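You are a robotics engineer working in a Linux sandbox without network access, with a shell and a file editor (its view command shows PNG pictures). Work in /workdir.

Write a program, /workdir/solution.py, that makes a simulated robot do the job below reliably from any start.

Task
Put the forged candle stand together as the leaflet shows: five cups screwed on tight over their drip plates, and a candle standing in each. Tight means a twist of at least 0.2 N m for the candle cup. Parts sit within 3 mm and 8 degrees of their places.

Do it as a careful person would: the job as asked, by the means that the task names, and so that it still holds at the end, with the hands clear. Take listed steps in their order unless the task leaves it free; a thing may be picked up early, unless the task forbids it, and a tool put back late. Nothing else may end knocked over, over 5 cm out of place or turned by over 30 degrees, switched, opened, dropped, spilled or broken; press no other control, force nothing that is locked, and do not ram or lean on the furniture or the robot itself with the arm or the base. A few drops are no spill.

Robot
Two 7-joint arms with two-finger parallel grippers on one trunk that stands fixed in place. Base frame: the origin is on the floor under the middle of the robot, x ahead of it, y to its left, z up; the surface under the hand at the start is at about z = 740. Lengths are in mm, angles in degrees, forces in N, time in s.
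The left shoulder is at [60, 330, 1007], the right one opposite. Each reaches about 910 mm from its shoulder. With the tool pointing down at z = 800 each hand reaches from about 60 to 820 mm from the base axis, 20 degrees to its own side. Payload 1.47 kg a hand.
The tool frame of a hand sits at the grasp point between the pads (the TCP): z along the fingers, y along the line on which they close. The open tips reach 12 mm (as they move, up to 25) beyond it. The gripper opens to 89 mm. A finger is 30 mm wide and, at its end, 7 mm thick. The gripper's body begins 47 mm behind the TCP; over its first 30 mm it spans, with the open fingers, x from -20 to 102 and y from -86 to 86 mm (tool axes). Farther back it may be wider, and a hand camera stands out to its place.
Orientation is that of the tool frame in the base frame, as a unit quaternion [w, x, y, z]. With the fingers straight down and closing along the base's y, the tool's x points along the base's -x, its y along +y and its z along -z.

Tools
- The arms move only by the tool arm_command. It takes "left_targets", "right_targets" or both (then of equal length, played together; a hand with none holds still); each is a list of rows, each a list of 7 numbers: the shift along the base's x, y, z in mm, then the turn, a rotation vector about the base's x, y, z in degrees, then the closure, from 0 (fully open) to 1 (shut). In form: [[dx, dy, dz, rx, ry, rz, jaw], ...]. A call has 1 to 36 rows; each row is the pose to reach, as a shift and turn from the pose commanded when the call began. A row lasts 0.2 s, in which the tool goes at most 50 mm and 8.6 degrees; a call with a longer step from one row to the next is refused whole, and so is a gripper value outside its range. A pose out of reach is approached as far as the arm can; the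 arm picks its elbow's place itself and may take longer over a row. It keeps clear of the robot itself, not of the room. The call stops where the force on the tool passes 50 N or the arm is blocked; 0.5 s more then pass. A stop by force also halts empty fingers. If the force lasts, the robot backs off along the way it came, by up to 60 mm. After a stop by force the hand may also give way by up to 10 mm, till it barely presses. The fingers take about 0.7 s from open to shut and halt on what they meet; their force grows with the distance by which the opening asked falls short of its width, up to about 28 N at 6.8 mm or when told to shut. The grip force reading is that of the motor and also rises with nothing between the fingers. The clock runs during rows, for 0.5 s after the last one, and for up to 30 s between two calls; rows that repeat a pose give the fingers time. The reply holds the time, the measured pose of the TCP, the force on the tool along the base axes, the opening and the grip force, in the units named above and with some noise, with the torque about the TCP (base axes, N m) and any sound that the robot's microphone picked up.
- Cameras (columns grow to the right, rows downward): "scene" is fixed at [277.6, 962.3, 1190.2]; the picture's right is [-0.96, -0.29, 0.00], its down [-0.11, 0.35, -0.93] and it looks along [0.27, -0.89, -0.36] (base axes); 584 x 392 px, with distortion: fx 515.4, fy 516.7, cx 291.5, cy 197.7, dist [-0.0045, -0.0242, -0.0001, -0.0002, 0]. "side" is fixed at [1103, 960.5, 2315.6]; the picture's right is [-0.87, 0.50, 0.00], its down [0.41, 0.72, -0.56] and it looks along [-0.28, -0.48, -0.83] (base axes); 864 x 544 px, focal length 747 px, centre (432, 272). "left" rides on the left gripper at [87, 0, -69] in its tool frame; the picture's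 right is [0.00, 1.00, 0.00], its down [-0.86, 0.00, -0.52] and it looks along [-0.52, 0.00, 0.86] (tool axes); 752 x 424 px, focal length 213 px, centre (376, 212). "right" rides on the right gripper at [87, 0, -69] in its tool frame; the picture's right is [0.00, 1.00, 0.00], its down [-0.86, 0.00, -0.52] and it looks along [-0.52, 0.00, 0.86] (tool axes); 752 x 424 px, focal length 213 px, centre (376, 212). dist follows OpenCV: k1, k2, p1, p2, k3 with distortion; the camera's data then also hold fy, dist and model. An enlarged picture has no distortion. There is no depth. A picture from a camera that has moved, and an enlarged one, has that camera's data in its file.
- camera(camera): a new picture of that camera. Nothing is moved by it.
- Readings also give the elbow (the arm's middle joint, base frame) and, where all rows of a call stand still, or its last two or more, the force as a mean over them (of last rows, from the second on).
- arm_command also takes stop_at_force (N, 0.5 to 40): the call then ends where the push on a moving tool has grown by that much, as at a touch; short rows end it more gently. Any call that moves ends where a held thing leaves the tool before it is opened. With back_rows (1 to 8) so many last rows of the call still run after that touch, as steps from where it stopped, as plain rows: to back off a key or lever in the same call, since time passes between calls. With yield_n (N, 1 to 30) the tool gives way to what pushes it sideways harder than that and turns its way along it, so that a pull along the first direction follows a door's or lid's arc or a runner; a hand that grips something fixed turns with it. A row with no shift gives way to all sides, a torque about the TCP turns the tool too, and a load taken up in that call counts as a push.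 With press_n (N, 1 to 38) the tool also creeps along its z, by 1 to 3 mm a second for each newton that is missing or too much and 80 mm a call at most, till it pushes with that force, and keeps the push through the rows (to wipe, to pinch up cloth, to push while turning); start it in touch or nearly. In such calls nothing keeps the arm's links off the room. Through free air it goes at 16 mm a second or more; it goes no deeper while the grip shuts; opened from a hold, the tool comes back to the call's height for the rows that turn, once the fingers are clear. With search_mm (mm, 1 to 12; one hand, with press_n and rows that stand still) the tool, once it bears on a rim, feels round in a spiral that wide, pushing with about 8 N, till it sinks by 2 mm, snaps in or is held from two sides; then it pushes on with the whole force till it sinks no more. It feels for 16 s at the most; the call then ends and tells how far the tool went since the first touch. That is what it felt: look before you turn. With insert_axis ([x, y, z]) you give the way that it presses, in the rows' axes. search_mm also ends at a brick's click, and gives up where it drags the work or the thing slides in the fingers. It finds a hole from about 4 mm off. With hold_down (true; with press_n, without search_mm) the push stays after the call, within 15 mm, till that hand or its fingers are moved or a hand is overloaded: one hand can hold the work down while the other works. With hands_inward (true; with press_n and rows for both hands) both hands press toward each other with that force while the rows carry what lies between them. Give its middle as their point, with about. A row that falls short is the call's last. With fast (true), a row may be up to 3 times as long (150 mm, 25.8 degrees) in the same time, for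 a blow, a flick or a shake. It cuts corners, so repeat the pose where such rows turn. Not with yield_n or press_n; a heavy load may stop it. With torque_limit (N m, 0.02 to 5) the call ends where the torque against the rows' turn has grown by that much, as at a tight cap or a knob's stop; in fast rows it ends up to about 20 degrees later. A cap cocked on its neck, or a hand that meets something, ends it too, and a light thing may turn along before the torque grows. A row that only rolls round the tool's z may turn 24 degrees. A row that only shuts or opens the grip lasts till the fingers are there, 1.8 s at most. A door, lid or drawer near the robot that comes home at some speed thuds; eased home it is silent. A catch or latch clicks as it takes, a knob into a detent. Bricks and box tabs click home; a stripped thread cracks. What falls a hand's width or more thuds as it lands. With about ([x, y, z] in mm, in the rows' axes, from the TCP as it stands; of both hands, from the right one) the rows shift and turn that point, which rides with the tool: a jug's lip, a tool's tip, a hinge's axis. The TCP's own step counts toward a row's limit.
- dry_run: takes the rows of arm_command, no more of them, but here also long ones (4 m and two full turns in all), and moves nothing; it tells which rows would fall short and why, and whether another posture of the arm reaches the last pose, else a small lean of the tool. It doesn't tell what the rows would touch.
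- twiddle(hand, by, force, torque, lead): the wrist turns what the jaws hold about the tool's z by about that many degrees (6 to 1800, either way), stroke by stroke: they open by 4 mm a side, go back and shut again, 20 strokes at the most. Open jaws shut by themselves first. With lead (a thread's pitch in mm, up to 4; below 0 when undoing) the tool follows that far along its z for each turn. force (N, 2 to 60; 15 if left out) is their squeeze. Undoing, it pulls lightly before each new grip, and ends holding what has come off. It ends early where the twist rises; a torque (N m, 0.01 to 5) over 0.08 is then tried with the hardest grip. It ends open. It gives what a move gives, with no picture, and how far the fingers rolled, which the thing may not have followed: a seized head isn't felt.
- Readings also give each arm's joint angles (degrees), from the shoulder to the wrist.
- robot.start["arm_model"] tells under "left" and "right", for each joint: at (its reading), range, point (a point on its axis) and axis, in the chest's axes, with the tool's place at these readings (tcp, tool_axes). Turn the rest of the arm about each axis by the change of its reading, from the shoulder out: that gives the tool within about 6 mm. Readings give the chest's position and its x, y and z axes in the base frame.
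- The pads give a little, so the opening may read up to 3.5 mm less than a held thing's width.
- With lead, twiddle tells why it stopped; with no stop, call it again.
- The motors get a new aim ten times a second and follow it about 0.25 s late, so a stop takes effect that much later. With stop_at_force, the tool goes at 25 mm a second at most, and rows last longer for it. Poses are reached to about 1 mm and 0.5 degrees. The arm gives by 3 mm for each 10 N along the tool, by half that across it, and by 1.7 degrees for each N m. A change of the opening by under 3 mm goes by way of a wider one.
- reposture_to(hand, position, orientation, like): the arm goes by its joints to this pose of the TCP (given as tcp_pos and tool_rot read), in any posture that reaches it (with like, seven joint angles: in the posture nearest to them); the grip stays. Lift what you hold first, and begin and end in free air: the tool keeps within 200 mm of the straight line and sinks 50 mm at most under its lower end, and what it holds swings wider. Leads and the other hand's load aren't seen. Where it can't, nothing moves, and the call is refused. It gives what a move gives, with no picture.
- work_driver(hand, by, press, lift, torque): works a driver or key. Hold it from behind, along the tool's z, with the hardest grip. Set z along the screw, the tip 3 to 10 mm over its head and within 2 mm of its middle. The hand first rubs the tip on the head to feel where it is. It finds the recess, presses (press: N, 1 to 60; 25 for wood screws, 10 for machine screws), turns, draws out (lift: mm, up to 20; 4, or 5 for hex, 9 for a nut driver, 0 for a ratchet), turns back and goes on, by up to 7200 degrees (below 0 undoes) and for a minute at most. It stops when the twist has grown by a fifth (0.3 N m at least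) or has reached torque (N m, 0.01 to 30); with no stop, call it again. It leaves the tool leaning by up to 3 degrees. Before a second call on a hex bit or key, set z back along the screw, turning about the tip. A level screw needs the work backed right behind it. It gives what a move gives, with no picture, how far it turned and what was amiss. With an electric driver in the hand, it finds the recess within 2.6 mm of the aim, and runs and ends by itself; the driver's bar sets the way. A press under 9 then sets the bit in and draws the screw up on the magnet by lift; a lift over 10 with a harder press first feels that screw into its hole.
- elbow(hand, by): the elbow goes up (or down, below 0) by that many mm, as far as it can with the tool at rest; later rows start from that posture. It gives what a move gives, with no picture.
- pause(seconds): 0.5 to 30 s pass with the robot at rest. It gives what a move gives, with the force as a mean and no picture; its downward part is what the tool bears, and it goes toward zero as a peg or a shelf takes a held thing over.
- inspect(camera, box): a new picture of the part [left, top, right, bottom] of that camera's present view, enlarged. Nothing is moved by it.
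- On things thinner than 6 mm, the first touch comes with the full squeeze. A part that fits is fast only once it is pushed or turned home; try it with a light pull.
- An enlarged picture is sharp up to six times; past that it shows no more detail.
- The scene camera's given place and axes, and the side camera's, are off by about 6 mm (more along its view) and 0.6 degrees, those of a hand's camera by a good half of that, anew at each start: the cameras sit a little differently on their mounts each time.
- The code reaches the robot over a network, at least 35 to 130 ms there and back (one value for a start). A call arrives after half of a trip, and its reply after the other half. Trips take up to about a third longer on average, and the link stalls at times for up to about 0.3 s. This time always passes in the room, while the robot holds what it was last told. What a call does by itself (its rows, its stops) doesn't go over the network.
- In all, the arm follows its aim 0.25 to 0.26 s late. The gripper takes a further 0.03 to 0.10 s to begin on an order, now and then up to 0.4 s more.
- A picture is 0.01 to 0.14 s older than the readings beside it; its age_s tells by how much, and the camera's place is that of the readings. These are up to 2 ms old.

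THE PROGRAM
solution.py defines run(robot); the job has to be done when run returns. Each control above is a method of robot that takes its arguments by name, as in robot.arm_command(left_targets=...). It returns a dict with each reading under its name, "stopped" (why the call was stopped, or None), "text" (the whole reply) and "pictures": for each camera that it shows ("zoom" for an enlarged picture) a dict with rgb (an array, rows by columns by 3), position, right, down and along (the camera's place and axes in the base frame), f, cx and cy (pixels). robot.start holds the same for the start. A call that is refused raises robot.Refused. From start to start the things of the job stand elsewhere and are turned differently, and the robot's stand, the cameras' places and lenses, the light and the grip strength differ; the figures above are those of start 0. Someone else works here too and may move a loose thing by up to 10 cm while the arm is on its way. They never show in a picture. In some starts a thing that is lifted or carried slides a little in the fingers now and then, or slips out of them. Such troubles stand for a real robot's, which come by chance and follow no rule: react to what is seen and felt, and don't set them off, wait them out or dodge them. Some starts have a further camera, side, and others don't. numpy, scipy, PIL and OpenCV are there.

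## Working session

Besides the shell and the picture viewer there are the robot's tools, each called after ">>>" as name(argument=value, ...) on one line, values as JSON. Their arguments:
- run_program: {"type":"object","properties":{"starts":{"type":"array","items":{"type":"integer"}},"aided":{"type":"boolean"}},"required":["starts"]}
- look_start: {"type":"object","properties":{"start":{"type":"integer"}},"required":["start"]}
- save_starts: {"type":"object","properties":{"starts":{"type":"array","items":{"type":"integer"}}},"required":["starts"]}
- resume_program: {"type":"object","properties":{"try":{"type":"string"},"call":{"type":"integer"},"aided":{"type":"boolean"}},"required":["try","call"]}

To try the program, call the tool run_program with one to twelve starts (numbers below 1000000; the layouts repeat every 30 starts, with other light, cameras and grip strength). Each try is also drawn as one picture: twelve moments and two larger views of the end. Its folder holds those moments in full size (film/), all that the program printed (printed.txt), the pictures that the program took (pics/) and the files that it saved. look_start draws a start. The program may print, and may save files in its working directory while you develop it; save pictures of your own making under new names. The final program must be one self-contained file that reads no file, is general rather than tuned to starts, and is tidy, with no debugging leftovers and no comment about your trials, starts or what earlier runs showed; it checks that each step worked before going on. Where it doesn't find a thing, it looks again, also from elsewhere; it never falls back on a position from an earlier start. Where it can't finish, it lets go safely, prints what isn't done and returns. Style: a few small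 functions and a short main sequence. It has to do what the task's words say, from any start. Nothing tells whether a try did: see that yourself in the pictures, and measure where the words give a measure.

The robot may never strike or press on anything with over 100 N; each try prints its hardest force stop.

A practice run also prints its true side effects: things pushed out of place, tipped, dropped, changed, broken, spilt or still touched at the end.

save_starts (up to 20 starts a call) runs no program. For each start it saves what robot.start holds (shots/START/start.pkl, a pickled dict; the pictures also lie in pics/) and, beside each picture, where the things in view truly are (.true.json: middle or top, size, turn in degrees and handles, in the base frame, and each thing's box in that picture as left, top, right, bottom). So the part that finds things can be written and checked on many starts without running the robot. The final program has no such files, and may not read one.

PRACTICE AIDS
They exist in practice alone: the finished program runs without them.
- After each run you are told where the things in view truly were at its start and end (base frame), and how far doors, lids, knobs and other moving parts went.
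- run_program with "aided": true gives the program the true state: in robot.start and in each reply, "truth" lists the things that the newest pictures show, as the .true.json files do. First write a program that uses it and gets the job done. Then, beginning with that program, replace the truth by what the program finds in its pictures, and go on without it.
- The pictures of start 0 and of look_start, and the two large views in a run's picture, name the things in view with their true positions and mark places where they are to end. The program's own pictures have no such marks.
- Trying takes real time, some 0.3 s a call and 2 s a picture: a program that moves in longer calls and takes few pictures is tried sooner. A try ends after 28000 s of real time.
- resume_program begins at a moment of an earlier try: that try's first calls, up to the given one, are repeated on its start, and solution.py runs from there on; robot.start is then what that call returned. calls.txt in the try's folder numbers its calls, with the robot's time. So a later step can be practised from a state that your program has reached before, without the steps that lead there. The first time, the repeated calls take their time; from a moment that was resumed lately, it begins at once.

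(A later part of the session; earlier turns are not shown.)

```bash
cd /workdir && cat src/b_vision.py src/c_find.py
```

```text
# ---------------------------------------------------------------- pictures

CAMERA = shift(86.63, .05, -69.25) @ spin(y=-31.14) @ spin(z=90)


class View:
    """A picture from a hand camera, with the error of the camera's mount taken out."""

    def __init__(self, picture, mount, width):
        self.rgb, self.f, self.width = picture["rgb"], picture["f"], width
        self.middle = np.array([picture["cx"], picture["cy"]]) - .5
        self.given = np.eye(4)
        self.given[:3] = np.array([picture[k] for k in ("right", "down", "along", "position")]).T
        self.tool = self.given @ np.linalg.inv(CAMERA)
        self.correct(mount)
        self.fields = {}

    def correct(self, mount):
        pose = self.given @ shift(*mount[:3]) @ spin(*mount[3:])
        self.eye, self.axes = pose[:3, 3], pose[:3, :3]

    def pixel(self, points):
        ray = (points - self.eye) @ self.axes
        return (ray[..., :2] / np.maximum(ray[..., 2:], 1) * self.f + self.middle).astype("f4")

    def shows(self, points):
        """Which points are in the picture and not behind the gripper."""
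        uv = self.pixel(points)
        rays = apply(np.linalg.inv(self.tool), points) - CAMERA[:3, 3]
        cuts = (gripper(self.width)[:7, :, None] - CAMERA[:3, 3]) / rays
        behind = np.any(cuts.min(1).max(2) < np.minimum(cuts.max(1).min(2), 1), 0) & (rays[:, 0] < 0)
        return np.all((uv > 2) & (uv < np.array(self.rgb.shape[1::-1]) - 3), 1) & ~behind

    def field(self, blur):
        """Direction of the edges as a doubled angle; its length tells how they stand out."""
        if blur not in self.fields:
            image = cv2.GaussianBlur(np.sqrt(self.rgb.astype("f4") + 4), (0, 0), .6 + .4 * blur)
            gx, gy = cv2.Sobel(image, cv2.CV_32F, 1, 0), cv2.Sobel(image, cv2.CV_32F, 0, 1)
            xx, yy, xy = (cv2.transform(a * b, np.ones((1, 3))) for a, b in ((gx, gx), (gy, gy), (gx, gy)))
            scale = np.sqrt((xx + yy + 1e-6) * (cv2.GaussianBlur(xx + yy, (0, 0), 2.5 + blur) + 6 / (1 + blur)))
            self.fields[blur] = cv2.GaussianBlur(np.dstack([(xx - yy) / scale, 2 * xy / scale]), (0, 0), .4 + .7 * blur)
        return self.fields[blur]


def visible(edges, pose, view, blockers):
    """Points and tangents of the edges that should show in the view."""
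    to_eye = apply(np.linalg.inv(pose), view.eye) - edges[:, :3]
    one, other = (np.einsum("ij,ij->i", edges[:, k:k + 3], to_eye) > 0 for k in (6, 9))
    points = apply(pose, edges[:, :3])
    some = np.flatnonzero(np.where(edges[:, 12] > 0, one | other, (one != other) & (edges[:, 12] == 0)))
    some = some[view.shows(points[some])]
    beside = apply(pose, edges[some, :3] + 2 * unit(edges[some, 6:9] + edges[some, 9:12]))
    depth = np.linalg.norm(points - view.eye, axis=1)
    cell = (view.pixel(np.r_[beside, points]) * depth.mean() / view.f / 2.5).clip(0, 999).astype(int) @ (1, 1000)
    cell = np.unique(cell, return_inverse=True)[1]
    nearest = np.full(len(cell), np.inf)
    np.minimum.at(nearest, cell[len(some):], depth)
    some = some[depth[some] < nearest[cell[:len(some)]] + 10]
    if len(blockers):
        steps = np.minimum(np.arange(12, 300, 2.5), depth[some, None])
        rays = points[some, None] + unit(view.eye - points[some])[:, None] * steps[..., None]
        some = some[~np.isin(*(np.floor(p / 4.5).astype(int) @ (1, 1000, 1000000) for p in (rays, blockers))).any(1)]
    return points[some], edges[some, 3:6] @ pose[:3, :3].T


def matcher(edges, pose, pivot, views, blockers, blur):
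    """A function that rates small steps from the pose by how well the edges lie on those of the views."""
    terms, total = [], 0
    for view in views:
        points, tangents = visible(edges, pose, view, blockers)
        if len(points) < 10:
            continue
        some = np.linspace(0, len(points) - 1, min(len(points), 80 + 400 // len(views))).astype(int)
        points, tangents = points[some], tangents[some]
        uv = view.pixel(points)
        u, v = unit(view.pixel(points + .5 * tangents) - uv).T
        moves = np.r_[np.eye(3)[:, None] + 0 * points, np.cross(np.radians(np.eye(3))[:, None], points - pivot)]
        slope = (view.pixel(points + moves) - view.pixel(points - moves)) / 2
        pixels = blur * view.f / np.linalg.norm(pivot - view.eye)
        terms.append((view.field(min((0, 2, 4, 8), key=lambda b: abs(b - pixels))), uv, slope.reshape(6, -1),
                      np.c_[v * v - u * u, -2 * u * v].ravel()))
        total += len(points)

    def rate(steps):
        score = np.zeros(len(steps))
        for field, uv, slope, direction in terms:
            where = (steps.astype("f4") @ slope).reshape(len(steps), -1, 2) + uv
            score += cv2.remap(field, where, None, cv2.INTER_LINEAR).reshape(len(steps), -1) @ direction
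        return score / max(total, 1)
    return rate


def fit(edges, pose, views, spread, blockers=NOTHING, blurs=(1, .4, 0), axes=np.eye(3), size=100, trust=0):
    """The pose within the spread (three shifts, three turns, along the axes) that fits the views, and its score.

    Going to the end of a spread costs so much trust.
    """
    rng = np.random.default_rng(0)
    pivot = apply(pose, edges[:, :3].mean(0))
    basis = np.kron(np.eye(2), axes.T) * np.array(spread, float)[:, None]
    crowd, best = rng.uniform(-1, 1, (4 * size, 6)), np.zeros(6)
    crowd[0] = 0
    for blur in blurs:
        middle = best @ basis
        rate = matcher(edges, nudged(pose, middle, pivot), pivot + middle[:3], views, blockers, blur)
        score = rate(crowd @ basis - middle) - trust * np.sum(crowd ** 2, 1)
        for _ in range(10):
            order = np.argsort(-score)[:size]
            crowd, score = crowd[order], score[order]
            a, b, c = rng.integers(size, size=(3, size))
            trial = np.clip(crowd[a // 2] + .6 * (crowd[b] - crowd[c]) + rng.normal(0, .002, (size, 6)), -1, 1)
            crowd = np.r_[crowd, trial]
            score = np.r_[score, rate(trial @ basis - middle) - trust * np.sum(trial ** 2, 1)]
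        best = crowd[score.argmax()]
    return nudged(pose, best @ basis, pivot), score.max()


def fit_turned(edges, pose, views, spread, blurs):
    """The fit of an upright shape that looks the same from both ends, however it is turned."""
    return max((fit(edges, pose @ spin(z=turn), views, (spread, spread, 0, 0, 0, 10), blurs=blurs, size=50)
                for turn in range(-90, 90, 15)), key=itemgetter(1))


# ---------------------------------------------------------------- finding things

# Logarithms of red/green and green/blue, counted from the colour of the table.
PALETTE = {"table": [(0, 0), (.01, -.03)], "iron": [(-.11, -.22), (-.06, -.13)],
           "wax": [(-.08, .03), (-.03, .1), (.03, .2)], "brown": [(.1, .05)],
           "copper": [(.27, .16), (.39, .23)], "brass": [(.08, .4), (.15, .7)]}
COLOURS = [*PALETTE, "white", "dark"]
CELL = np.array([3., 3., 7.])
CORNER = np.array([130., -750., TABLE + 4])
GRID = (340, 530, 14)


def colours(view):
    """For each pixel its place in COLOURS, from 1; 0 where the gripper shows."""
    image = np.log(cv2.GaussianBlur(view.rgb.astype("f4"), (0, 0), .6) + 10)
    spots = np.mgrid[250:850:8, -500:650:8, TABLE:TABLE + 1].reshape(3, -1).T
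    u, v = view.pixel(spots).astype(int).T
    inside = (u > 100) & (u < 650) & (v > 0) & (v < 240)
    red, green, blue = (image - np.median(image[v[inside], u[inside]], 0)).transpose(2, 0, 1)
    found = np.argmin([np.min([np.hypot(1.7 * (red - green - a), green - blue - b) for a, b in shades], 0)
                       for shades in PALETTE.values()], 0)
    found[(found == 1) & (green > .15)] = COLOURS.index("white")
    found[(found == 0) & (green < -.5)] = COLOURS.index("dark")
    rows, columns = np.mgrid[4:len(found):8, 4:found.shape[1]:8]
    rays = np.c_[(np.c_[columns.ravel(), rows.ravel()] - view.middle) / view.f, np.ones(rows.size)] @ view.axes.T
    free = cv2.erode(view.shows(view.eye + 300 * rays).reshape(rows.shape).astype("u1"), np.ones((3, 3)))
    return (found + 1).astype("u1") * cv2.resize(free, found.shape[::-1], interpolation=cv2.INTER_NEAREST)


def calibrate(views):
    """The error of a camera's mount: that for which its views agree on the grain of the table."""
    middle = np.mean([view.eye[1] for view in views])
    spots = np.mgrid[230:900:1.5, middle - 420:middle + 380:1.5, TABLE:TABLE + 1][..., 0].transpose(1, 2, 0)
    greys = [np.log(view.rgb.astype("f4").mean(2) + 4) for view in views]
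    bares = [cv2.erode(cv2.medianBlur((colours(view) == 1).astype("u1"), 3), np.ones((9, 9)), borderValue=0)
             for view in views]
    mount = np.zeros(6)
    for blur in (4, 4, 3, 2, 2, 1.2, 1.2, 1.2, 1.2):
        terms, used = [], []
        for view, grey, bare in zip(views, greys, bares):
            uv, ray = view.pixel(spots), spots[::3, ::3] - view.eye
            bare = cv2.remap(bare, uv, None, cv2.INTER_NEAREST).astype("f4")
            grey = cv2.remap(grey, uv, None, cv2.INTER_LINEAR) * bare
            grain = np.subtract(*(cv2.GaussianBlur(grey, (0, 0), s) / (cv2.GaussianBlur(bare, (0, 0), s) + 1e-4)
                                  for s in (blur, 2.5 * blur)))
            gx, gy = (g[::3, ::3] for g in np.gradient(grain, 1.5))
            slope = np.dstack([gx, gy, -(gx * ray[..., 0] + gy * ray[..., 1]) / ray[..., 2]])
            terms.append(np.dstack([grain[::3, ::3], slope @ view.axes, np.radians(np.cross(ray, slope)) @ view.axes]))
            used.append((bare[::3, ::3] > 0) & (np.linalg.norm(ray, axis=2) < 520))
        terms, used = np.array(terms), np.array(used)
        terms = (terms - (terms * used[..., None]).sum(0) / (used.sum(0)[..., None] + 1e-6))[used & (used.sum(0) > 1)]
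        error, slope = terms[:, 0], terms[:, 1:]
        weighted = slope.T / (1 + (error / 3 / np.median(abs(error))) ** 2)
        mount += 1.5 * np.linalg.solve(weighted @ slope, weighted @ error)
        for view in views:
            view.correct(mount)
    return mount


def vote(views):
    """For each colour, the share of the views that see it through each cell of a grid over the table."""
    votes = np.zeros((len(COLOURS), GRID[2], *GRID[:2]), "f4")
    spots = np.indices(GRID[:2]).transpose(1, 2, 0) * CELL[:2] + CORNER[:2]
    for view in views:
        found = colours(view)
        weight = np.clip(2.2 - np.linalg.norm(spots - view.eye[:2], axis=2) / 280, 0, 1).astype("f4")
        lens = np.c_[np.eye(3, 2) * view.f, np.r_[view.middle, 1]] @ view.axes.T
        for level in range(GRID[2]):
            warp = lens @ np.c_[(0, CELL[1], 0), (CELL[0], 0, 0), CORNER + level * CELL * UP - view.eye]
            seen = cv2.warpPerspective(found, warp, GRID[1::-1], flags=cv2.INTER_NEAREST | cv2.WARP_INVERSE_MAP)
            for index in range(len(COLOURS)):
                votes[index, level] += (seen == index + 1) * weight
    votes /= np.maximum(votes.sum(0), 1.2)
    return dict(zip(COLOURS, votes.transpose(0, 2, 3, 1)))


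def regions(share, least):
    """The cells of each region of at least that many cells in which the share is high."""
    labels, _ = ndimage.label(ndimage.binary_opening(ndimage.uniform_filter(share, 3) > .55, iterations=3))
    return [np.argwhere(labels == label) for label in np.flatnonzero(np.bincount(labels.ravel())[1:] > least) + 1]


def fixtures(votes):
    """Points on the candle rack, on the plates' board and round the leaflet."""
    points = [NOTHING]
    wood = votes["brown"][..., 1] + votes["copper"][..., 1] + votes["wax"][..., 1] / 2
    for share, least in ((wood, 700), (votes["white"][..., 0], 2500)):
        for cells in regions(share, least):
            middle, sides, turn = cv2.minAreaRect((cells * CELL[:2] + CORNER[:2]).astype("f4"))
            x, y = np.array(sides) / 2 - 3
            height = 260 if share is not wood else 22 if min(sides) < 90 else 8
            box = np.mgrid[-x:x:40j, -y:y:40j, height:0:-20].reshape(3, -1).T
            box = box[(box[:, 2] == height) | (abs(box[:, :2]) > (x - 1, y - 1)).any(1)]
            points.append(apply(shift(*middle, TABLE) @ spin(z=turn), box))
    return np.vstack(points)


def table_top(votes):
    """Which cells are over the table and off the leaflet."""
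    top = np.zeros(GRID[:2], "u1")
    top[tuple(max(regions(votes["table"][..., 0], 0), key=len).T)] = 1
    top = ndimage.binary_fill_holes(cv2.morphologyEx(top, cv2.MORPH_CLOSE, np.ones((25, 25))))
    return ndimage.binary_erosion(top, iterations=5)


def turned_over(name, turn):
    """The pose of such a thing on the table over the origin, turned so far about its x axis."""
    pose = spin(x=turn) @ shift(z=-KINDS[name].height / 2)
    return shift(z=TABLE - apply(pose, KINDS[name].edges[:, :3])[:, 2].min()) @ pose


def resting(name):
    """The ways in which such a thing rests over the origin: first as it is laid out, then as it may fall."""
    turns = {"plate": (0, 180), "cup": (0, 90, 180)}.get(name, (0, 90))
    return [shift(z=TABLE + {"plate": 16, "candle": 5}.get(name, 0)), *(shift(z=5) @ turned_over(name, turn) for turn in turns)]


def guesses(name, rest, votes, count):
    """The poses at which the shape best fills cells of its colour and has other cells round it."""
    own = {"steel": ("iron", "white", "dark"), "iron": ("iron", "dark")}.get(KINDS[name].colour, [KINDS[name].colour])
    evidence = np.ascontiguousarray(.2 * (sum(votes.values()) - votes["table"]) + .8 * sum(votes[c] for c in own))
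    body = thinned(apply(rest, KINDS[name].edges[:, :3]), 4)
    body = body[body[:, 2] < TABLE + 95]
    halo = np.vstack([body + apply(spin(z=turn), (11, 0, 0)) for turn in range(0, 360, 45)])
    halo = halo[cKDTree(body[:, :2]).query(halo[:, :2])[0] > 8]
    if name == "spindle":                   # its sides mirror the table
        body, halo = (points[points[:, 2] > body[:, 2].max() - 8] for points in (body, halo))
    cells = np.argwhere(evidence[..., :8].max(2) > .5)
    yaws = np.arange(0, 360, 8) if name in SEATS or abs(rest[2, 2]) < .9 else [0]

    def share(points, yaw):
        points = apply(spin(z=yaw), points[np.random.default_rng(0).integers(len(points), size=120)])
        x, y, z = np.round((points - CORNER * UP) / CELL).astype(int).T
        index = (cells @ (GRID[1], 1))[:, None] * GRID[2] + (x * GRID[1] + y) * GRID[2] + z.clip(0)
        return evidence.take(index, mode="clip").mean(1)
    scores = np.array([share(body, yaw) - .6 * share(halo, yaw) for yaw in yaws])
    best, found = scores.max(0), []
    while len(found) < count and best.max(initial=0) > .1:
        index = best.argmax()
        turned = spin(z=yaws[scores[:, index].argmax()]) @ rest
        found.append((best[index], shift(*cells[index] * CELL[:2] + CORNER[:2]) @ turned))
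        best[np.linalg.norm(cells - cells[index], axis=1) < 7] = 0
    return found


def nearest_views(views, point, count=5):
    return sorted((view for view in views if view.shows(point[None])[0]),
                  key=lambda view: np.linalg.norm(view.eye - point))[:count]


def erase(votes, points, colours):
    """Takes what lies under or over the points out of the votes for these colours."""
    covered = np.zeros(GRID[:2], bool)
    covered[tuple(np.round((points - CORNER) / CELL).astype(int)[:, :2].clip(0, np.array(GRID[:2]) - 1).T)] = True
    covered = ndimage.binary_dilation(ndimage.binary_fill_holes(ndimage.binary_dilation(covered, iterations=2)))
    for colour in colours:
        votes[colour][covered] = 0


def search(views, votes, wanted, known, upset):
    """The wanted things, by name and number, as far as the views show them beside the known ones."""
    found = []
    for least in (.9, .6):
        rated = []
        for name, number in wanted.items():
            missing = number - sum(thing.name == name for thing in found)
            for way, rest in enumerate(resting(name)[:None if upset else 1] * (missing > 0)):
                spread = (9, 9, 8, 25, 25, 15) if way else (7, 7, 0, 0, 0, 10 * (name in SEATS))
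                for fill, pose in guesses(name, rest, votes, missing + 6):
                    pose, score = fit(Thing(name, pose).exposed(), pose, nearest_views(views, pose[:3, 3]), spread,
                                      blurs=(3, 1.5, 0) if way else (2, 0), size=50, trust=.04 * (way > 0))
                    rated.append((score + fill / 2 - .05 * (way > 0), Thing(name, pose, way > 0)))
                    LOG.append((least, name, way, pose[:3, 3].round(), round(lean(pose)), round(score, 2), round(float(fill), 2)))
        for score, thing in sorted(rated, key=first, reverse=True):
            others = cKDTree(np.vstack([NOTHING, *(other.points() for other in known + found)]))
            if (score > least and sum(other.name == thing.name for other in found) < wanted[thing.name]
                    and np.mean(others.query(thing.points())[0] < 4) < .15):
                found.append(thing)
                thing.score = score
                erase(votes, thing.points(), COLOURS)
    return found
```

```bash
cd /workdir && cat src/d_hand.py src/e_scene.py
```

```text
# ---------------------------------------------------------------- the hands

UPPER_ARM, FOREARM, REACH = 297.7, 351.2, 640
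MARGINS = np.array([2, 3, 6, 2, 3, 6, 3, 8, 10, 8, 8])


class Hand:
    """An arm with its gripper and camera. It may hold a thing, whose pose in tool axes is then hold."""

    def __init__(self, robot, side):
        self.robot, self.side, self.sign = robot, side, 1 if side == "left" else -1
        self.shoulder = np.array([60., 330 * self.sign, 1007])
        self.rest = aim((300, 580 * self.sign, 1060), 50 * self.sign)
        self.lens = robot.start["pictures"][side]
        self.mount, self.bias, self.lag = np.zeros((3, 6))
        self.held, self.hold, self.jaw, self.mishaps = None, None, 0., []
        self.read(robot.start)

    def read(self, reply):
        self.reading = shift(*reply[f"{self.side}_tcp_pos"])
        self.reading[:3, :3] = Rotation.from_quat(np.roll(reply[f"{self.side}_tool_rot"], -1)).as_matrix()
        self.pose = nudged(self.reading, self.bias, self.reading[:3, 3])
        self.width, self.force = reply[f"{self.side}_grip_width"], np.array(reply[f"{self.side}_contact_force"])
        if self.held:
            self.held.pose = self.pose @ self.hold
        return reply

    def call(self, tool, **arguments):
        try:
            reply = self.read(getattr(self.robot, tool)(**arguments))
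        except self.robot.Refused as refusal:
            raise Trouble(f"the {self.side} hand refused: {refusal}")
        if self.held and self.width < self.held.kind.width / 2:
            name, self.held = self.held.name, None
            raise Trouble(f"the {name} left the fingers")
        return reply

    def send(self, steps, **options):
        rows = [[*map(float, step), self.jaw] for step in steps]
        return self.call("arm_command", **{f"{self.side}_targets": rows}, **options)["stopped"]

    def grip(self, width):
        self.jaw = float(1 - width / 89)
        self.send([np.zeros(6)])

    def look(self, points=None):
        """A picture, enlarged round the points if there are any. It also tells where the tool truly is."""
        if points is None:
            picture = self.robot.camera(camera=self.side)["pictures"][self.side]
        else:
            rays = apply(np.linalg.inv(self.pose @ CAMERA), points)
            uv = rays[:, :2] / rays[:, 2:].clip(20) * self.lens["f"] + (self.lens["cx"], self.lens["cy"])
            size = np.array(self.lens["rgb"].shape[1::-1])
            half = np.clip(max((np.ptp(uv, axis=0) + 30) / size), 1 / 5, 1) * size / 2
            middle = np.clip((uv.min(0) + uv.max(0)) / 2, half, size - half)
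            box = np.r_[middle - half, middle + half].astype(int).tolist()
            picture = self.robot.inspect(camera=self.side, box=box)["pictures"]["zoom"]
        view = View(picture, self.mount, self.width)
        self.bias, self.pose = step_between(self.reading, view.tool), view.tool
        return view

    def joints(self, pose):
        """Where the flange, the wrist and the raised elbow are for this pose of the tool."""
        flange = pose[:3, 3] - 246.8 * pose[:3, 2]
        back = self.shoulder - flange
        wrist = flange + 76 * unit(back - pose[:3, 2] * (back @ pose[:3, 2]))
        way, span = unit(wrist - self.shoulder), np.linalg.norm(wrist - self.shoulder)
        along = (span ** 2 + UPPER_ARM ** 2 - FOREARM ** 2) / 2 / span
        rise = np.sqrt(max(UPPER_ARM ** 2 - along ** 2, 0))
        return flange, wrist, self.shoulder + along * way + rise * unit(UP - way * way[2])

    def stretch(self, pose):
        return np.linalg.norm(self.joints(pose)[1] - self.shoulder)

    def twist(self, pose):
        """How far the camera is turned from facing away from the shoulder, and the bearing of that way."""
        bearing = heading(pose[:3, 3] - 246.8 * pose[:3, 2] - self.shoulder)
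        return wrap(heading(pose[:3, 1]) + 90 - bearing), bearing

    def reaches(self, pose):
        flange, wrist, _ = self.joints(pose)
        return (260 < np.linalg.norm(wrist - self.shoulder) < REACH and abs(self.twist(pose)[0]) < 135
                and np.linalg.norm((wrist - self.shoulder)[:2]) > 150 and flange[0] > 230)

    def drawn_in(self, pose):
        """The pose moved toward the shoulder as far as the arm needs."""
        for _ in range(6):
            back = self.shoulder - self.joints(pose)[1]
            if back @ back <= REACH ** 2:
                break
            pose = shift(*(back - REACH * unit(back))[:2]) @ pose
        return pose

    def room(self, pose, width, points):
        """The space, beyond a margin, between the arm at this pose and the points or the table."""
        boxes, local = gripper(width), apply(np.linalg.inv(pose), points)
        local = local[np.all(abs(local - (25, 0, -130)) < (125, 125, 195), 1)]
        outside = np.maximum(boxes[:, :1] - local, local - boxes[:, 1:]).clip(0)
        gaps = np.linalg.norm(outside, axis=2).min(1, initial=40)
        floor = (boxes * pose[2, :3]).min(1).sum(1) + pose[2, 3] - TABLE + 30 * (MARGINS < 4)
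        room = (np.minimum(gaps, floor) - MARGINS).min()
        flange, wrist, elbow = self.joints(pose)
        points = points[points[:, 2] > min(flange[2], wrist[2], elbow[2]) - 100]
        for a, b in ((flange, wrist), (wrist, elbow)):
            part = np.clip((points - a) @ (b - a) / ((b - a) @ (b - a)), 0, 1)
            room = min(room, np.linalg.norm(points - a - part[:, None] * (b - a), axis=1).min(initial=200) - 65)
        return room

    def trace(self, corners, pace):
        """Evenly spaced poses through the corners, turning the way that keeps the wrist within its range."""
        poses = []
        for a, b in zip(corners, corners[1:]):
            swing = sum(self.twist(b)) - sum(self.twist(a))
            rest = step_between(a, spin(z=-swing) @ b)[3:]
            way = b[:3, 3] - a[:3, 3]
            count = int(max(np.linalg.norm(way) / pace, np.hypot(swing, np.linalg.norm(rest)) / 7.5)) + 1
            for part in np.arange(1, count + 1) / count:
                pose = spin(z=part * swing) @ spin(*part * rest) @ a
                pose[:3, 3] = a[:3, 3] + part * way
                poses.append(self.drawn_in(pose))
        return poses

    def move(self, *corners, pace=35, touch=None):
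        """Goes through the corners. With touch it ends at that force, and tells whether it did."""
        poses = self.trace([self.pose, *corners], pace)
        for index in range(0, len(poses), 22):
            start, some = nudged(self.pose, -self.lag, self.pose[:3, 3]), poses[index:index + 22]
            options = {"stop_at_force": touch} if touch else {}
            stopped = self.send([step_between(start, pose) for pose in some], **options)
            miss = step_between(some[-1], self.pose)
            self.lag = .7 * miss * (not stopped and abs(miss).max() < 3)
            if stopped and touch and "as much as was asked" in stopped:
                return True
            if stopped and abs(miss).max() > 4:
                raise Trouble(stopped)
        return False

    def route(self, goal, points):
        """The corners of a low way to the goal that is clear of the points, and the room on it."""
        tree, ways = cKDTree(points), []
        load = apply(self.hold, thinned(self.held.outline, 10)) if self.held else NOTHING
        lowest = min(self.pose[2, 3], goal[2, 3])
        for height in np.arange(lowest, 1200, 30):
            corners = [self.drawn_in(shift(z=max(height - end[2, 3], 0)) @ end) for end in (self.pose, goal)] + [goal]
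            poses = self.trace([self.pose, *corners], 25)
            rooms = np.array([min(self.room(pose, self.width, points), 30,
                                  tree.query(apply(pose, load), distance_upper_bound=35)[0].min(initial=35) - 5,
                                  apply(pose, load)[:, 2].min(initial=2000) - TABLE) for pose in poses])
            ends = np.min([np.linalg.norm([pose[:3, 3] - end[:3, 3] for pose in poses], axis=1)
                           for end in (self.pose, goal)], 0)
            ways.append((np.min(rooms - np.minimum(ends / 3, 22)), corners))
            if ways[-1][0] > 0:
                break
        return max(ways, key=first)

    def travel(self, goal, points, gently=False):
        room, corners = self.route(goal, points)
        if room < -18:
            raise Trouble(f"no clear way for the {self.side} hand")
        if self.move(*corners, touch=6 * gently):
            raise Trouble(f"the {self.side} hand met something on its way")

    def rests(self):
        return np.linalg.norm(self.pose[:3, 3] - self.rest[:3, 3]) < 20

    def unwind(self):
        """Takes up the working posture, elbow raised and wrist in mid range, at the rest pose."""
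        pose = self.rest
        twist, bearing = self.twist(pose)
        self.call("reposture_to", hand=self.side, position=pose[:3, 3].tolist(),
                  orientation=np.roll(Rotation.from_matrix(pose[:3, :3]).as_quat(), 1).tolist(),
                  like=[-self.sign * float(bearing), 0, 0, 115, 0, 60, self.sign * float(twist)])
        self.lag = np.zeros(6)


# ---------------------------------------------------------------- the scene

LOOKOUTS = [(360, 480, 120, 10), (720, 480, 60, 10), (540, 600, -60, 40), (720, 300, -60, 25),
            (720, 180, 0, 25), (480, 240, 0, 25), (360, 120, 30, 25)]


class Scene:
    """The hands, and what they have seen on the table."""

    def __init__(self, robot):
        self.hands = [Hand(robot, side) for side in ("left", "right")]
        self.stand, self.loose, self.fixed, self.spots = None, [], NOTHING, NOTHING
        self.reserved, self.pending, self.upset = NOTHING, None, False

    def points(self, *without):
        things = [thing for thing in (self.stand, *self.loose) if thing and thing not in without]
        return np.vstack([self.fixed, *(thing.points() for thing in things)])

    def travel(self, hand, goal):
        """Takes the hand to the goal, after the other one has gone out of its way."""
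        for other in self.hands:
            if other is not hand and not other.rests():
                other.travel(other.rest, self.points(other.held))
        near_post = self.stand and not self.stand.parts and np.linalg.norm((goal - self.stand.pose)[:2, 3]) < 220
        hand.travel(goal, self.points(hand.held), bool(near_post and goal[2, 3] < TABLE + 235))

    def look_round(self, hand, offset):
        height = max(1020, self.stand.points()[:, 2].max() + 65 if self.stand else 0)
        views = []
        for x, y, yaw, tilt in LOOKOUTS:
            self.travel(hand, hand.drawn_in(aim((x - offset, y * hand.sign, height), (yaw - offset) * hand.sign, tilt)))
            if hand.width > 12:
                hand.grip(9)
            views.append(hand.look())
        if not hand.mount.any():
            hand.mount = calibrate(views)
        return views

    def map_table(self, views):
        """Notes the fixtures and the table's top. Returns the votes over it."""
        votes = vote(views)
        self.fixed, top = fixtures(votes), table_top(votes)
        self.spots = np.argwhere(ndimage.binary_erosion(top, iterations=20)[::8, ::8]) * 8 * CELL[:2] + CORNER[:2]
        for share in votes.values():
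            share[top == 0] = 0
        return votes

    def find_stand(self, views, votes):
        stand, fits = self.stand or Thing("foot", shift(z=TABLE)), []
        for _, pose in guesses("foot", shift(z=TABLE), votes, 3):
            pose, near = pose @ spin(z=heading(stand.pose[:, 0])), nearest_views(views, pose[:3, 3] + 100 * UP)
            fits.append(fit_turned(stand.edges, pose, near, 9, (4, 2, 0)) if stand.places("long arm")
                        else fit(stand.edges, pose, near, (9, 9, 0, 0, 0, 0), blurs=(4, 2, 0)))
        pose, score = max(fits, key=itemgetter(1), default=(None, 0))
        LOG.append(f"stand {score:.2f}")
        if score > .3:
            self.stand, stand.pose = stand, pose
            erase(votes, stand.points()[stand.points()[:, 2] < TABLE + 30], ("iron", "dark", "white"))
        return score > .3


# ---------------------------------------------------------------- picking up and putting down

TILTS = (0, 15, 25, 35, 45, 55, 65, -20, -35)
Plan = namedtuple("Plan", "hand hold goal")


def pinch(point, yaw, tilt, width, depth):
    """The tool pose that has the point well between the pads, and the fingertips depth under it."""
    inset = depth / (np.cos(np.radians(tilt)) + abs(np.sin(np.radians(tilt))))
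    return aim(point, yaw, tilt) @ shift(np.sign(tilt) * max(15.5 - inset, 0), 0, inset - fingertip(width))


def grasps(thing, tilt):
    """The tool poses with this tilt for holding the thing."""
    kind = thing.kind
    point = apply(thing.pose, (0, 0, kind.grip))
    if thing.name in SEATS:
        yaws = heading(thing.pose[:, 0]) + np.array([0, 180])
    else:
        yaws = heading(thing.pose[:, 2]) + np.array([0, 180]) if 8 < lean(thing.pose) < 172 else range(0, 360, 15)
    return [pinch(point, yaw, tilt, kind.width, min(kind.depth, point[2] - TABLE - 2.5)) for yaw in yaws]


def backed(tool, distance=60):
    return tool @ shift(z=-distance)


def around(points, pose):
    """The points that an arm working at this pose could meet."""
    return points[(np.linalg.norm(points - pose[:3, 3], axis=1) < 260) | (points[:, 2] > TABLE + 70)]


def effort(hand, tool, width, points, rise):
    """How awkward it is to come to this tool pose and to rise from it; infinite if it cannot be done."""
    if not (hand.reaches(tool) and hand.reaches(shift(z=rise) @ tool)):
        return np.inf
    room = min(hand.room(pose, width, points) for pose in (tool, backed(tool)))
    mishaps = sum(np.linalg.norm(step_between(pose, tool) * (1, 1, 1, 3, 3, 3)) < 100 for pose in hand.mishaps)
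    return np.inf if room < 0 else (1.5 * max(10 - room, 0) + max(hand.stretch(tool) - 600, 0) / 4
                                    + abs(hand.twist(tool)[0]) / 15 + 5 * hand.rests() + 15 * mishaps)


def ranked(scene, thing, tools, points):
    """Each hand's two easiest of the tool poses, as effort, hand and the thing's pose in the hand."""
    own = thing.points()[np.linalg.norm(thing.points() - tools[0][:3, 3], axis=1) > 45]
    points, best = around(np.r_[points, own], tools[0]), []
    for hand in scene.hands:
        rated = [(effort(hand, tool, thing.kind.width + 18, points, 35), hand, np.linalg.inv(tool) @ thing.pose)
                 for tool in tools]
        best += sorted(rated, key=first)[:2]
    return [entry for entry in best if entry[0] < np.inf]


def alike(name, pose):
    """The poses in which such a thing is as good as at this pose."""
    poses = [pose @ spin(z=yaw) for yaw in range(0, 360, 180 if name in SEATS else 15)]
    if name in STACK and name not in SEATS:
        poses += [pose @ shift(z=KINDS[name].height) @ spin(x=180) for pose in poses]
    return poses


def plan_carry(scene, thing, place, rise, tilts=TILTS):
    """The easiest way to take the thing to the place, or None."""
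    points, best = scene.points(thing), (np.inf, None)
    there = around(points[np.linalg.norm(points[:, :2] - place[:2, 3], axis=1) > 16], place)
    for tilt in tilts:
        for cost, hand, hold in ranked(scene, thing, grasps(thing, tilt), points) if abs(tilt) < best[0] else ():
            for goal in alike(thing.name, place):
                end = goal @ np.linalg.inv(hold)
                if end[2, 2] < -.4 and abs(tilt) + cost < best[0]:
                    total = abs(tilt) + cost + effort(hand, end, thing.kind.width + 14, there, rise)
                    best = min(best, (total, Plan(hand, hold, goal)), key=first)
    return best[1]


def sight(scene, hand, thing, spread):
    """Finds the thing again, near where it was, in an enlarged picture."""
    near = thing.exposed()
    near = near[np.linalg.norm(apply(thing.pose, near[:, :3]) - hand.pose[:3, 3], axis=1) < 230]
    view = hand.look(apply(thing.pose, near[:, :3]))
    pose, score = fit(near, thing.pose, [view], spread, scene.points(thing), blurs=(3, 1, 0), trust=.03)
    if score < .4:
        raise Trouble(f"the {thing.name} is not where it was")
    thing.pose = pose


def watch(scene, point, slant, distance, away=0):
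    """Takes a camera about so far away, to see the point from that distance and slant. Returns its hand."""
    points, rated = scene.points(), []
    for yaw, tilt, more in np.mgrid[0:360:15, 0:51 - slant:25, 0:101:50].reshape(3, -1).T:
        eye = point + apply(spin(z=yaw) @ spin(y=slant), (distance + more) * UP)
        tool = aim(eye, yaw, tilt) @ shift(*-CAMERA[:3, 3])
        rated += [(tilt + more / 5 + abs(np.linalg.norm(step_between(hand.pose, tool)) - away) / 5
                   + effort(hand, tool, hand.width, points, 0), hand, tool) for hand in scene.hands]
    cost, hand, tool = min(rated, key=first)
    if cost == np.inf:
        raise Trouble("no hand can look there")
    scene.travel(hand, tool)
    return hand


def look_down_post(scene):
    """Finds how the flat post is turned; only its top shows that well."""
    stand = scene.stand
    points = apply(stand.pose, POST_TOP[:, :3])
    view = watch(scene, points.mean(0), 0, 135).look(points)
    pose, _ = fit(stud(shift(z=191)), stand.pose, [view], (7, 7, 0, 0, 0, 0), blurs=(1.5, .8, 0))
    pose, score = fit_turned(POST_TOP[POST_TOP[:, 2] == 178], pose, [view], .5, (.3, 0))
    if score < .4:
        raise Trouble("the post is not where it was")
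    stand.pose = pose


def take(scene, hand, thing, hold):
    """Looks at the thing from close by and closes the fingers on it."""
    tool = thing.pose @ np.linalg.inv(hold)
    scene.travel(hand, backed(tool))
    hand.grip(thing.kind.width + 18)
    tilt = 3 * (thing.name == "candle")
    sight(scene, hand, thing, (10, 10, 6, 12, 12, 12) if thing.fallen else (10, 10, 0, tilt, tilt, 8 * (thing.name in SEATS)))
    tool = nudged(tool, step_between(tool, thing.pose @ np.linalg.inv(hold)) * (1, 1, 1, 0, 0, 1), tool[:3, 3])
    hand.move(backed(tool, 40))
    if hand.move(tool, touch=8) and np.linalg.norm(step_between(tool, hand.pose)[:3]) > 3:
        raise Trouble(f"the fingers met something on their way to the {thing.name}")
    hand.grip(0)
    if hand.width < thing.kind.width / 2:
        raise Trouble(f"the fingers missed the {thing.name}")
    hand.held, hand.hold = thing, spin(y=step_between(hold, np.linalg.inv(hand.pose) @ thing.pose)[4]) @ hold


def pick_up(scene, thing, plan):
    take(scene, plan.hand, thing, plan.hold)
    scene.loose.remove(thing)
    plan.hand.move(shift(z=35) @ plan.hand.pose, pace=12)


def let_go(hand, distance=50):
    hand.held = None
    hand.grip(min(hand.width + 16, 89))
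    hand.move(hand.drawn_in(backed(hand.pose, distance)), pace=20)


def check_hold(hand, view):
    """Finds how the held thing sits between the fingers, and tells by how much that differs from before."""
    thing, before = hand.held, hand.pose @ hand.hold
    for spread, blurs in (((7, 1, 7, 3, 12, 2), (2, 1, .4, 0)), ((16, 2, 16, 25, 40, 12), (5, 3, 2, 1, 0))):
        pose, score = fit(thing.edges, before, [view], spread, axes=hand.pose[:3, :3], blurs=blurs, trust=.1 / spread[1])
        if score > .45:
            thing.pose, hand.hold = pose, np.linalg.inv(hand.pose) @ pose
            return abs(step_between(before, pose)).max()
    return np.inf


def put_down(scene, hand, goal):
    """Sets the held thing on the table."""
    def tool(height):
        return shift(z=height) @ goal @ np.linalg.inv(hand.hold)
    scene.travel(hand, tool(30))
    check_hold(hand, hand.look(hand.held.points()))
    hand.move(tool(30), tool(12))
    hand.move(tool(-8), touch=3)
    scene.loose.append(Thing(hand.held.name, goal))
    let_go(hand)


def free_spots(scene, thing):
    """Upright poses on the table with space round them, the nearest first."""
    taken = cKDTree(np.r_[scene.points(thing), scene.reserved][:, :2])
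    spots = scene.spots[[min(np.linalg.norm(spot - hand.shoulder[:2]) for hand in scene.hands) < 660
                         and spot[0] > 290 for spot in scene.spots]]
    outline = thinned(thing.outline * (1, 1, 0), 10)
    poses = [shift(*spot, TABLE) @ spin(z=yaw) for spot in spots for yaw in ((0, 45, 90, 135) if thing.name in SEATS else (0,))]
    rated = []
    for pose in poses:
        space = taken.query(apply(pose, outline)[:, :2])[0].min()
        if space > 25:
            rated.append((np.linalg.norm(pose[:2, 3] - thing.pose[:2, 3]) + 10 * max(70 - space, 0), pose))
    return [pose for _, pose in sorted(rated, key=first)]


def park(scene, thing):
    """Moves the thing to a free spot within easy reach; tells whether a hand could."""
    tilts = [tilt for tilt in TILTS if ranked(scene, thing, grasps(thing, tilt), scene.points(thing))]
    for spot in free_spots(scene, thing)[:60:5] if tilts else ():
        plan = plan_carry(scene, thing, spot, 30, tilts)
        if plan:
            pick_up(scene, thing, plan)
            put_down(scene, plan.hand, plan.goal)
            return True
    return False


def free_hands(scene):
    """Sets down what a hand still holds, and takes both hands to rest."""
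    for hand in scene.hands:
        rise = 40
        if hand.held and np.linalg.norm((hand.held.pose - scene.stand.pose)[:2, 3]) < 20:
            rise = max(rise, TABLE + 225 - hand.held.points()[:, 2].min())
        if not hand.rests():
            hand.move(hand.drawn_in(shift(z=rise if scene.stand else max(1040 - hand.pose[2, 3], 0)) @ hand.pose), pace=15)
        if hand.held:
            check_hold(hand, hand.look(hand.held.points()))
            points, spots = scene.points(), free_spots(scene, hand.held)[:200:10]
            rated = [(index + effort(hand, goal @ np.linalg.inv(hand.hold), hand.width + 16, around(points, goal), 30), goal)
                     for index, spot in enumerate(spots) for goal in alike(hand.held.name, spot)]
            put_down(scene, hand, min(rated, key=first)[1])
    for hand in scene.hands:
        if scene.stand and not hand.rests():
            hand.travel(hand.rest, scene.points())
        hand.unwind()


# ---------------------------------------------------------------- sliding

def glide(start, end, pace):
    step = step_between(start, end)
    count = int(max(np.linalg.norm(step[:3]), 2.5 * abs(step[5])) / pace) + 1
    return [nudged(start, step * part, start[:3, 3]) for part in np.arange(1, count + 1) / count]


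def plan_slide(scene, thing, options, ends, claim):
    """The cheapest slide to one of the ends (cost, pose): its plan, the area it needs and the things in that area.

    The claim, in the thing's own axes, is an area round its end in which nothing else should stand.
    """
    others = [other for other in (scene.stand, *scene.loose) if other is not thing]
    plots = [thinned(points * (1, 1, 0), 5) for points in (scene.fixed, *(other.points() for other in others))]
    owner = np.repeat(np.arange(len(plots)), [len(plot) for plot in plots])
    fees = np.array([3000] + [{"foot": 3000, "plate": 1500, "candle": 1500}.get(other.name, 300 if other.name in SEATS else 100)
                              for other in others])
    outline, plots, rated = thinned(thing.outline * (1, 1, 0), 12), np.vstack(plots), []
    for cost, end in ends:
        swept = np.vstack([apply(pose, outline) for pose in glide(thing.pose, end, 20)]) * (1, 1, 0)
        area = np.r_[swept, apply(end, claim) * (1, 1, 0)]
        close = cKDTree(area).query(plots, distance_upper_bound=14)[0] < 14
        close[owner == 0] = cKDTree(swept).query(plots[owner == 0], distance_upper_bound=10)[0] < 10
        hit = np.unique(owner[close])
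        rated.append((cost + fees[hit].sum(), end, area, [others[index - 1] for index in hit if fees[index] < 1000]))
    holds = sorted(((tilt + cost, hand, hold) for tilt, tools in options
                    for cost, hand, hold in ranked(scene, thing, tools, scene.points(thing))), key=first)
    for _, end, area, blockers in sorted(rated, key=first)[:60]:
        points = scene.points(thing, *blockers)
        for _, hand, hold in holds:
            if all(effort(hand, pose @ np.linalg.inv(hold), 30, points, 0) < np.inf for pose in glide(thing.pose, end, 60)[::-1]):
                return Plan(hand, hold, end), area, blockers
    raise Trouble(f"no way to slide the {thing.name} within reach")


def slide(scene, thing, options, ends, claim):
    """Clears the way, then draws the thing over the table."""
    plan, area, blockers = plan_slide(scene, thing, options, ends, claim)
    hand, reserved = plan.hand, scene.reserved
    scene.reserved = np.r_[reserved, area]
    while blockers:
        moved = next((blocker for blocker in blockers if park(scene, blocker)), None)
        if not moved:
            raise Trouble(f"the {blockers[0].name} is in the way of the {thing.name}")
        blockers.remove(moved)
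    scene.reserved = reserved
    take(scene, hand, thing, plan.hold)
    try:
        hand.move(*(pose @ np.linalg.inv(hand.hold) for pose in glide(thing.pose, plan.goal, 10)))
    finally:
        thing.pose = shift(*thing.pose[:2, 3], TABLE) @ spin(z=heading(thing.pose[:, 0]))
        let_go(hand)
    sight(scene, hand, thing, (12, 12, 0, 0, 0, 12 * (thing.name in SEATS)))


def bring_foot_in(scene):
    """Slides the foot to where both hands can work straight down on all five seats."""
    foot = scene.stand
    spots = np.mgrid[-170:171:10, -170:171:10, 0:1].reshape(3, -1).T
    across = np.sort(abs(spots[:, :2]), 1)[:, 0]
    claim = spots[(np.linalg.norm(spots, axis=1) < 100) | (across < 55) & (np.hypot(spots[:, 0] / 170, spots[:, 1] / 140) < 1)]
    ends = []
    for x, y in np.mgrid[380:520:20, -140:141:20].reshape(2, -1).T:
        far = max(np.hypot(x - hand.shoulder[0], y - hand.shoulder[1]) for hand in scene.hands)
        ends += [(max(far - 490, 0) + abs(turn), shift(x, y, TABLE) @ spin(z=heading(foot.pose[:, 0]) + turn))
                 for turn in (0, 30, -30, 60, -60) if far < 560]
    options = [(-tilt / 2, [backed(aim(apply(foot.pose, (0, 0, foot.kind.height - 50 / np.cos(np.radians(tilt)))),
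                                       heading(foot.pose[:, 0]) + yaw, tilt), 10) for yaw in range(0, 360, 90)])
               for tilt in (55, 45)]        # held any higher, it would tip
    slide(scene, foot, options, ends, claim)
    look_down_post(scene)
    scene.reserved = apply(foot.pose, claim)


def bring_arm_in(scene, arm):
    """Slides an arm by one of its seats until a hand can take it by the hub."""
    span, rise = SEATS[arm.name]
    options = [(tilt, [pinch(apply(arm.pose, (x, 0, rise - 2)), yaw, tilt, 24, 10) for yaw in range(0, 360, 15)])
               for x in (span, -span) for tilt in TILTS[:6]]
    ends = []
    for x, y, turn in np.mgrid[-210:1:30, -120:121:30, -60:61:20].reshape(3, -1).T:
        moved = Thing(arm.name, nudged(arm.pose, np.array([x, y, 0, 0, 0, turn]), arm.pose[:3, 3]))
        if any(hand.reaches(shift(15, 0, 40) @ tool) for hand in scene.hands
               for tilt in (0, 25, 35) for tool in grasps(moved, tilt)):
            ends.append((np.hypot(x, y) / 2 + abs(turn), moved.pose))
    slide(scene, arm, options, ends, np.mgrid[-20:21:10, -50:51:10, 0:1].reshape(3, -1).T)
```

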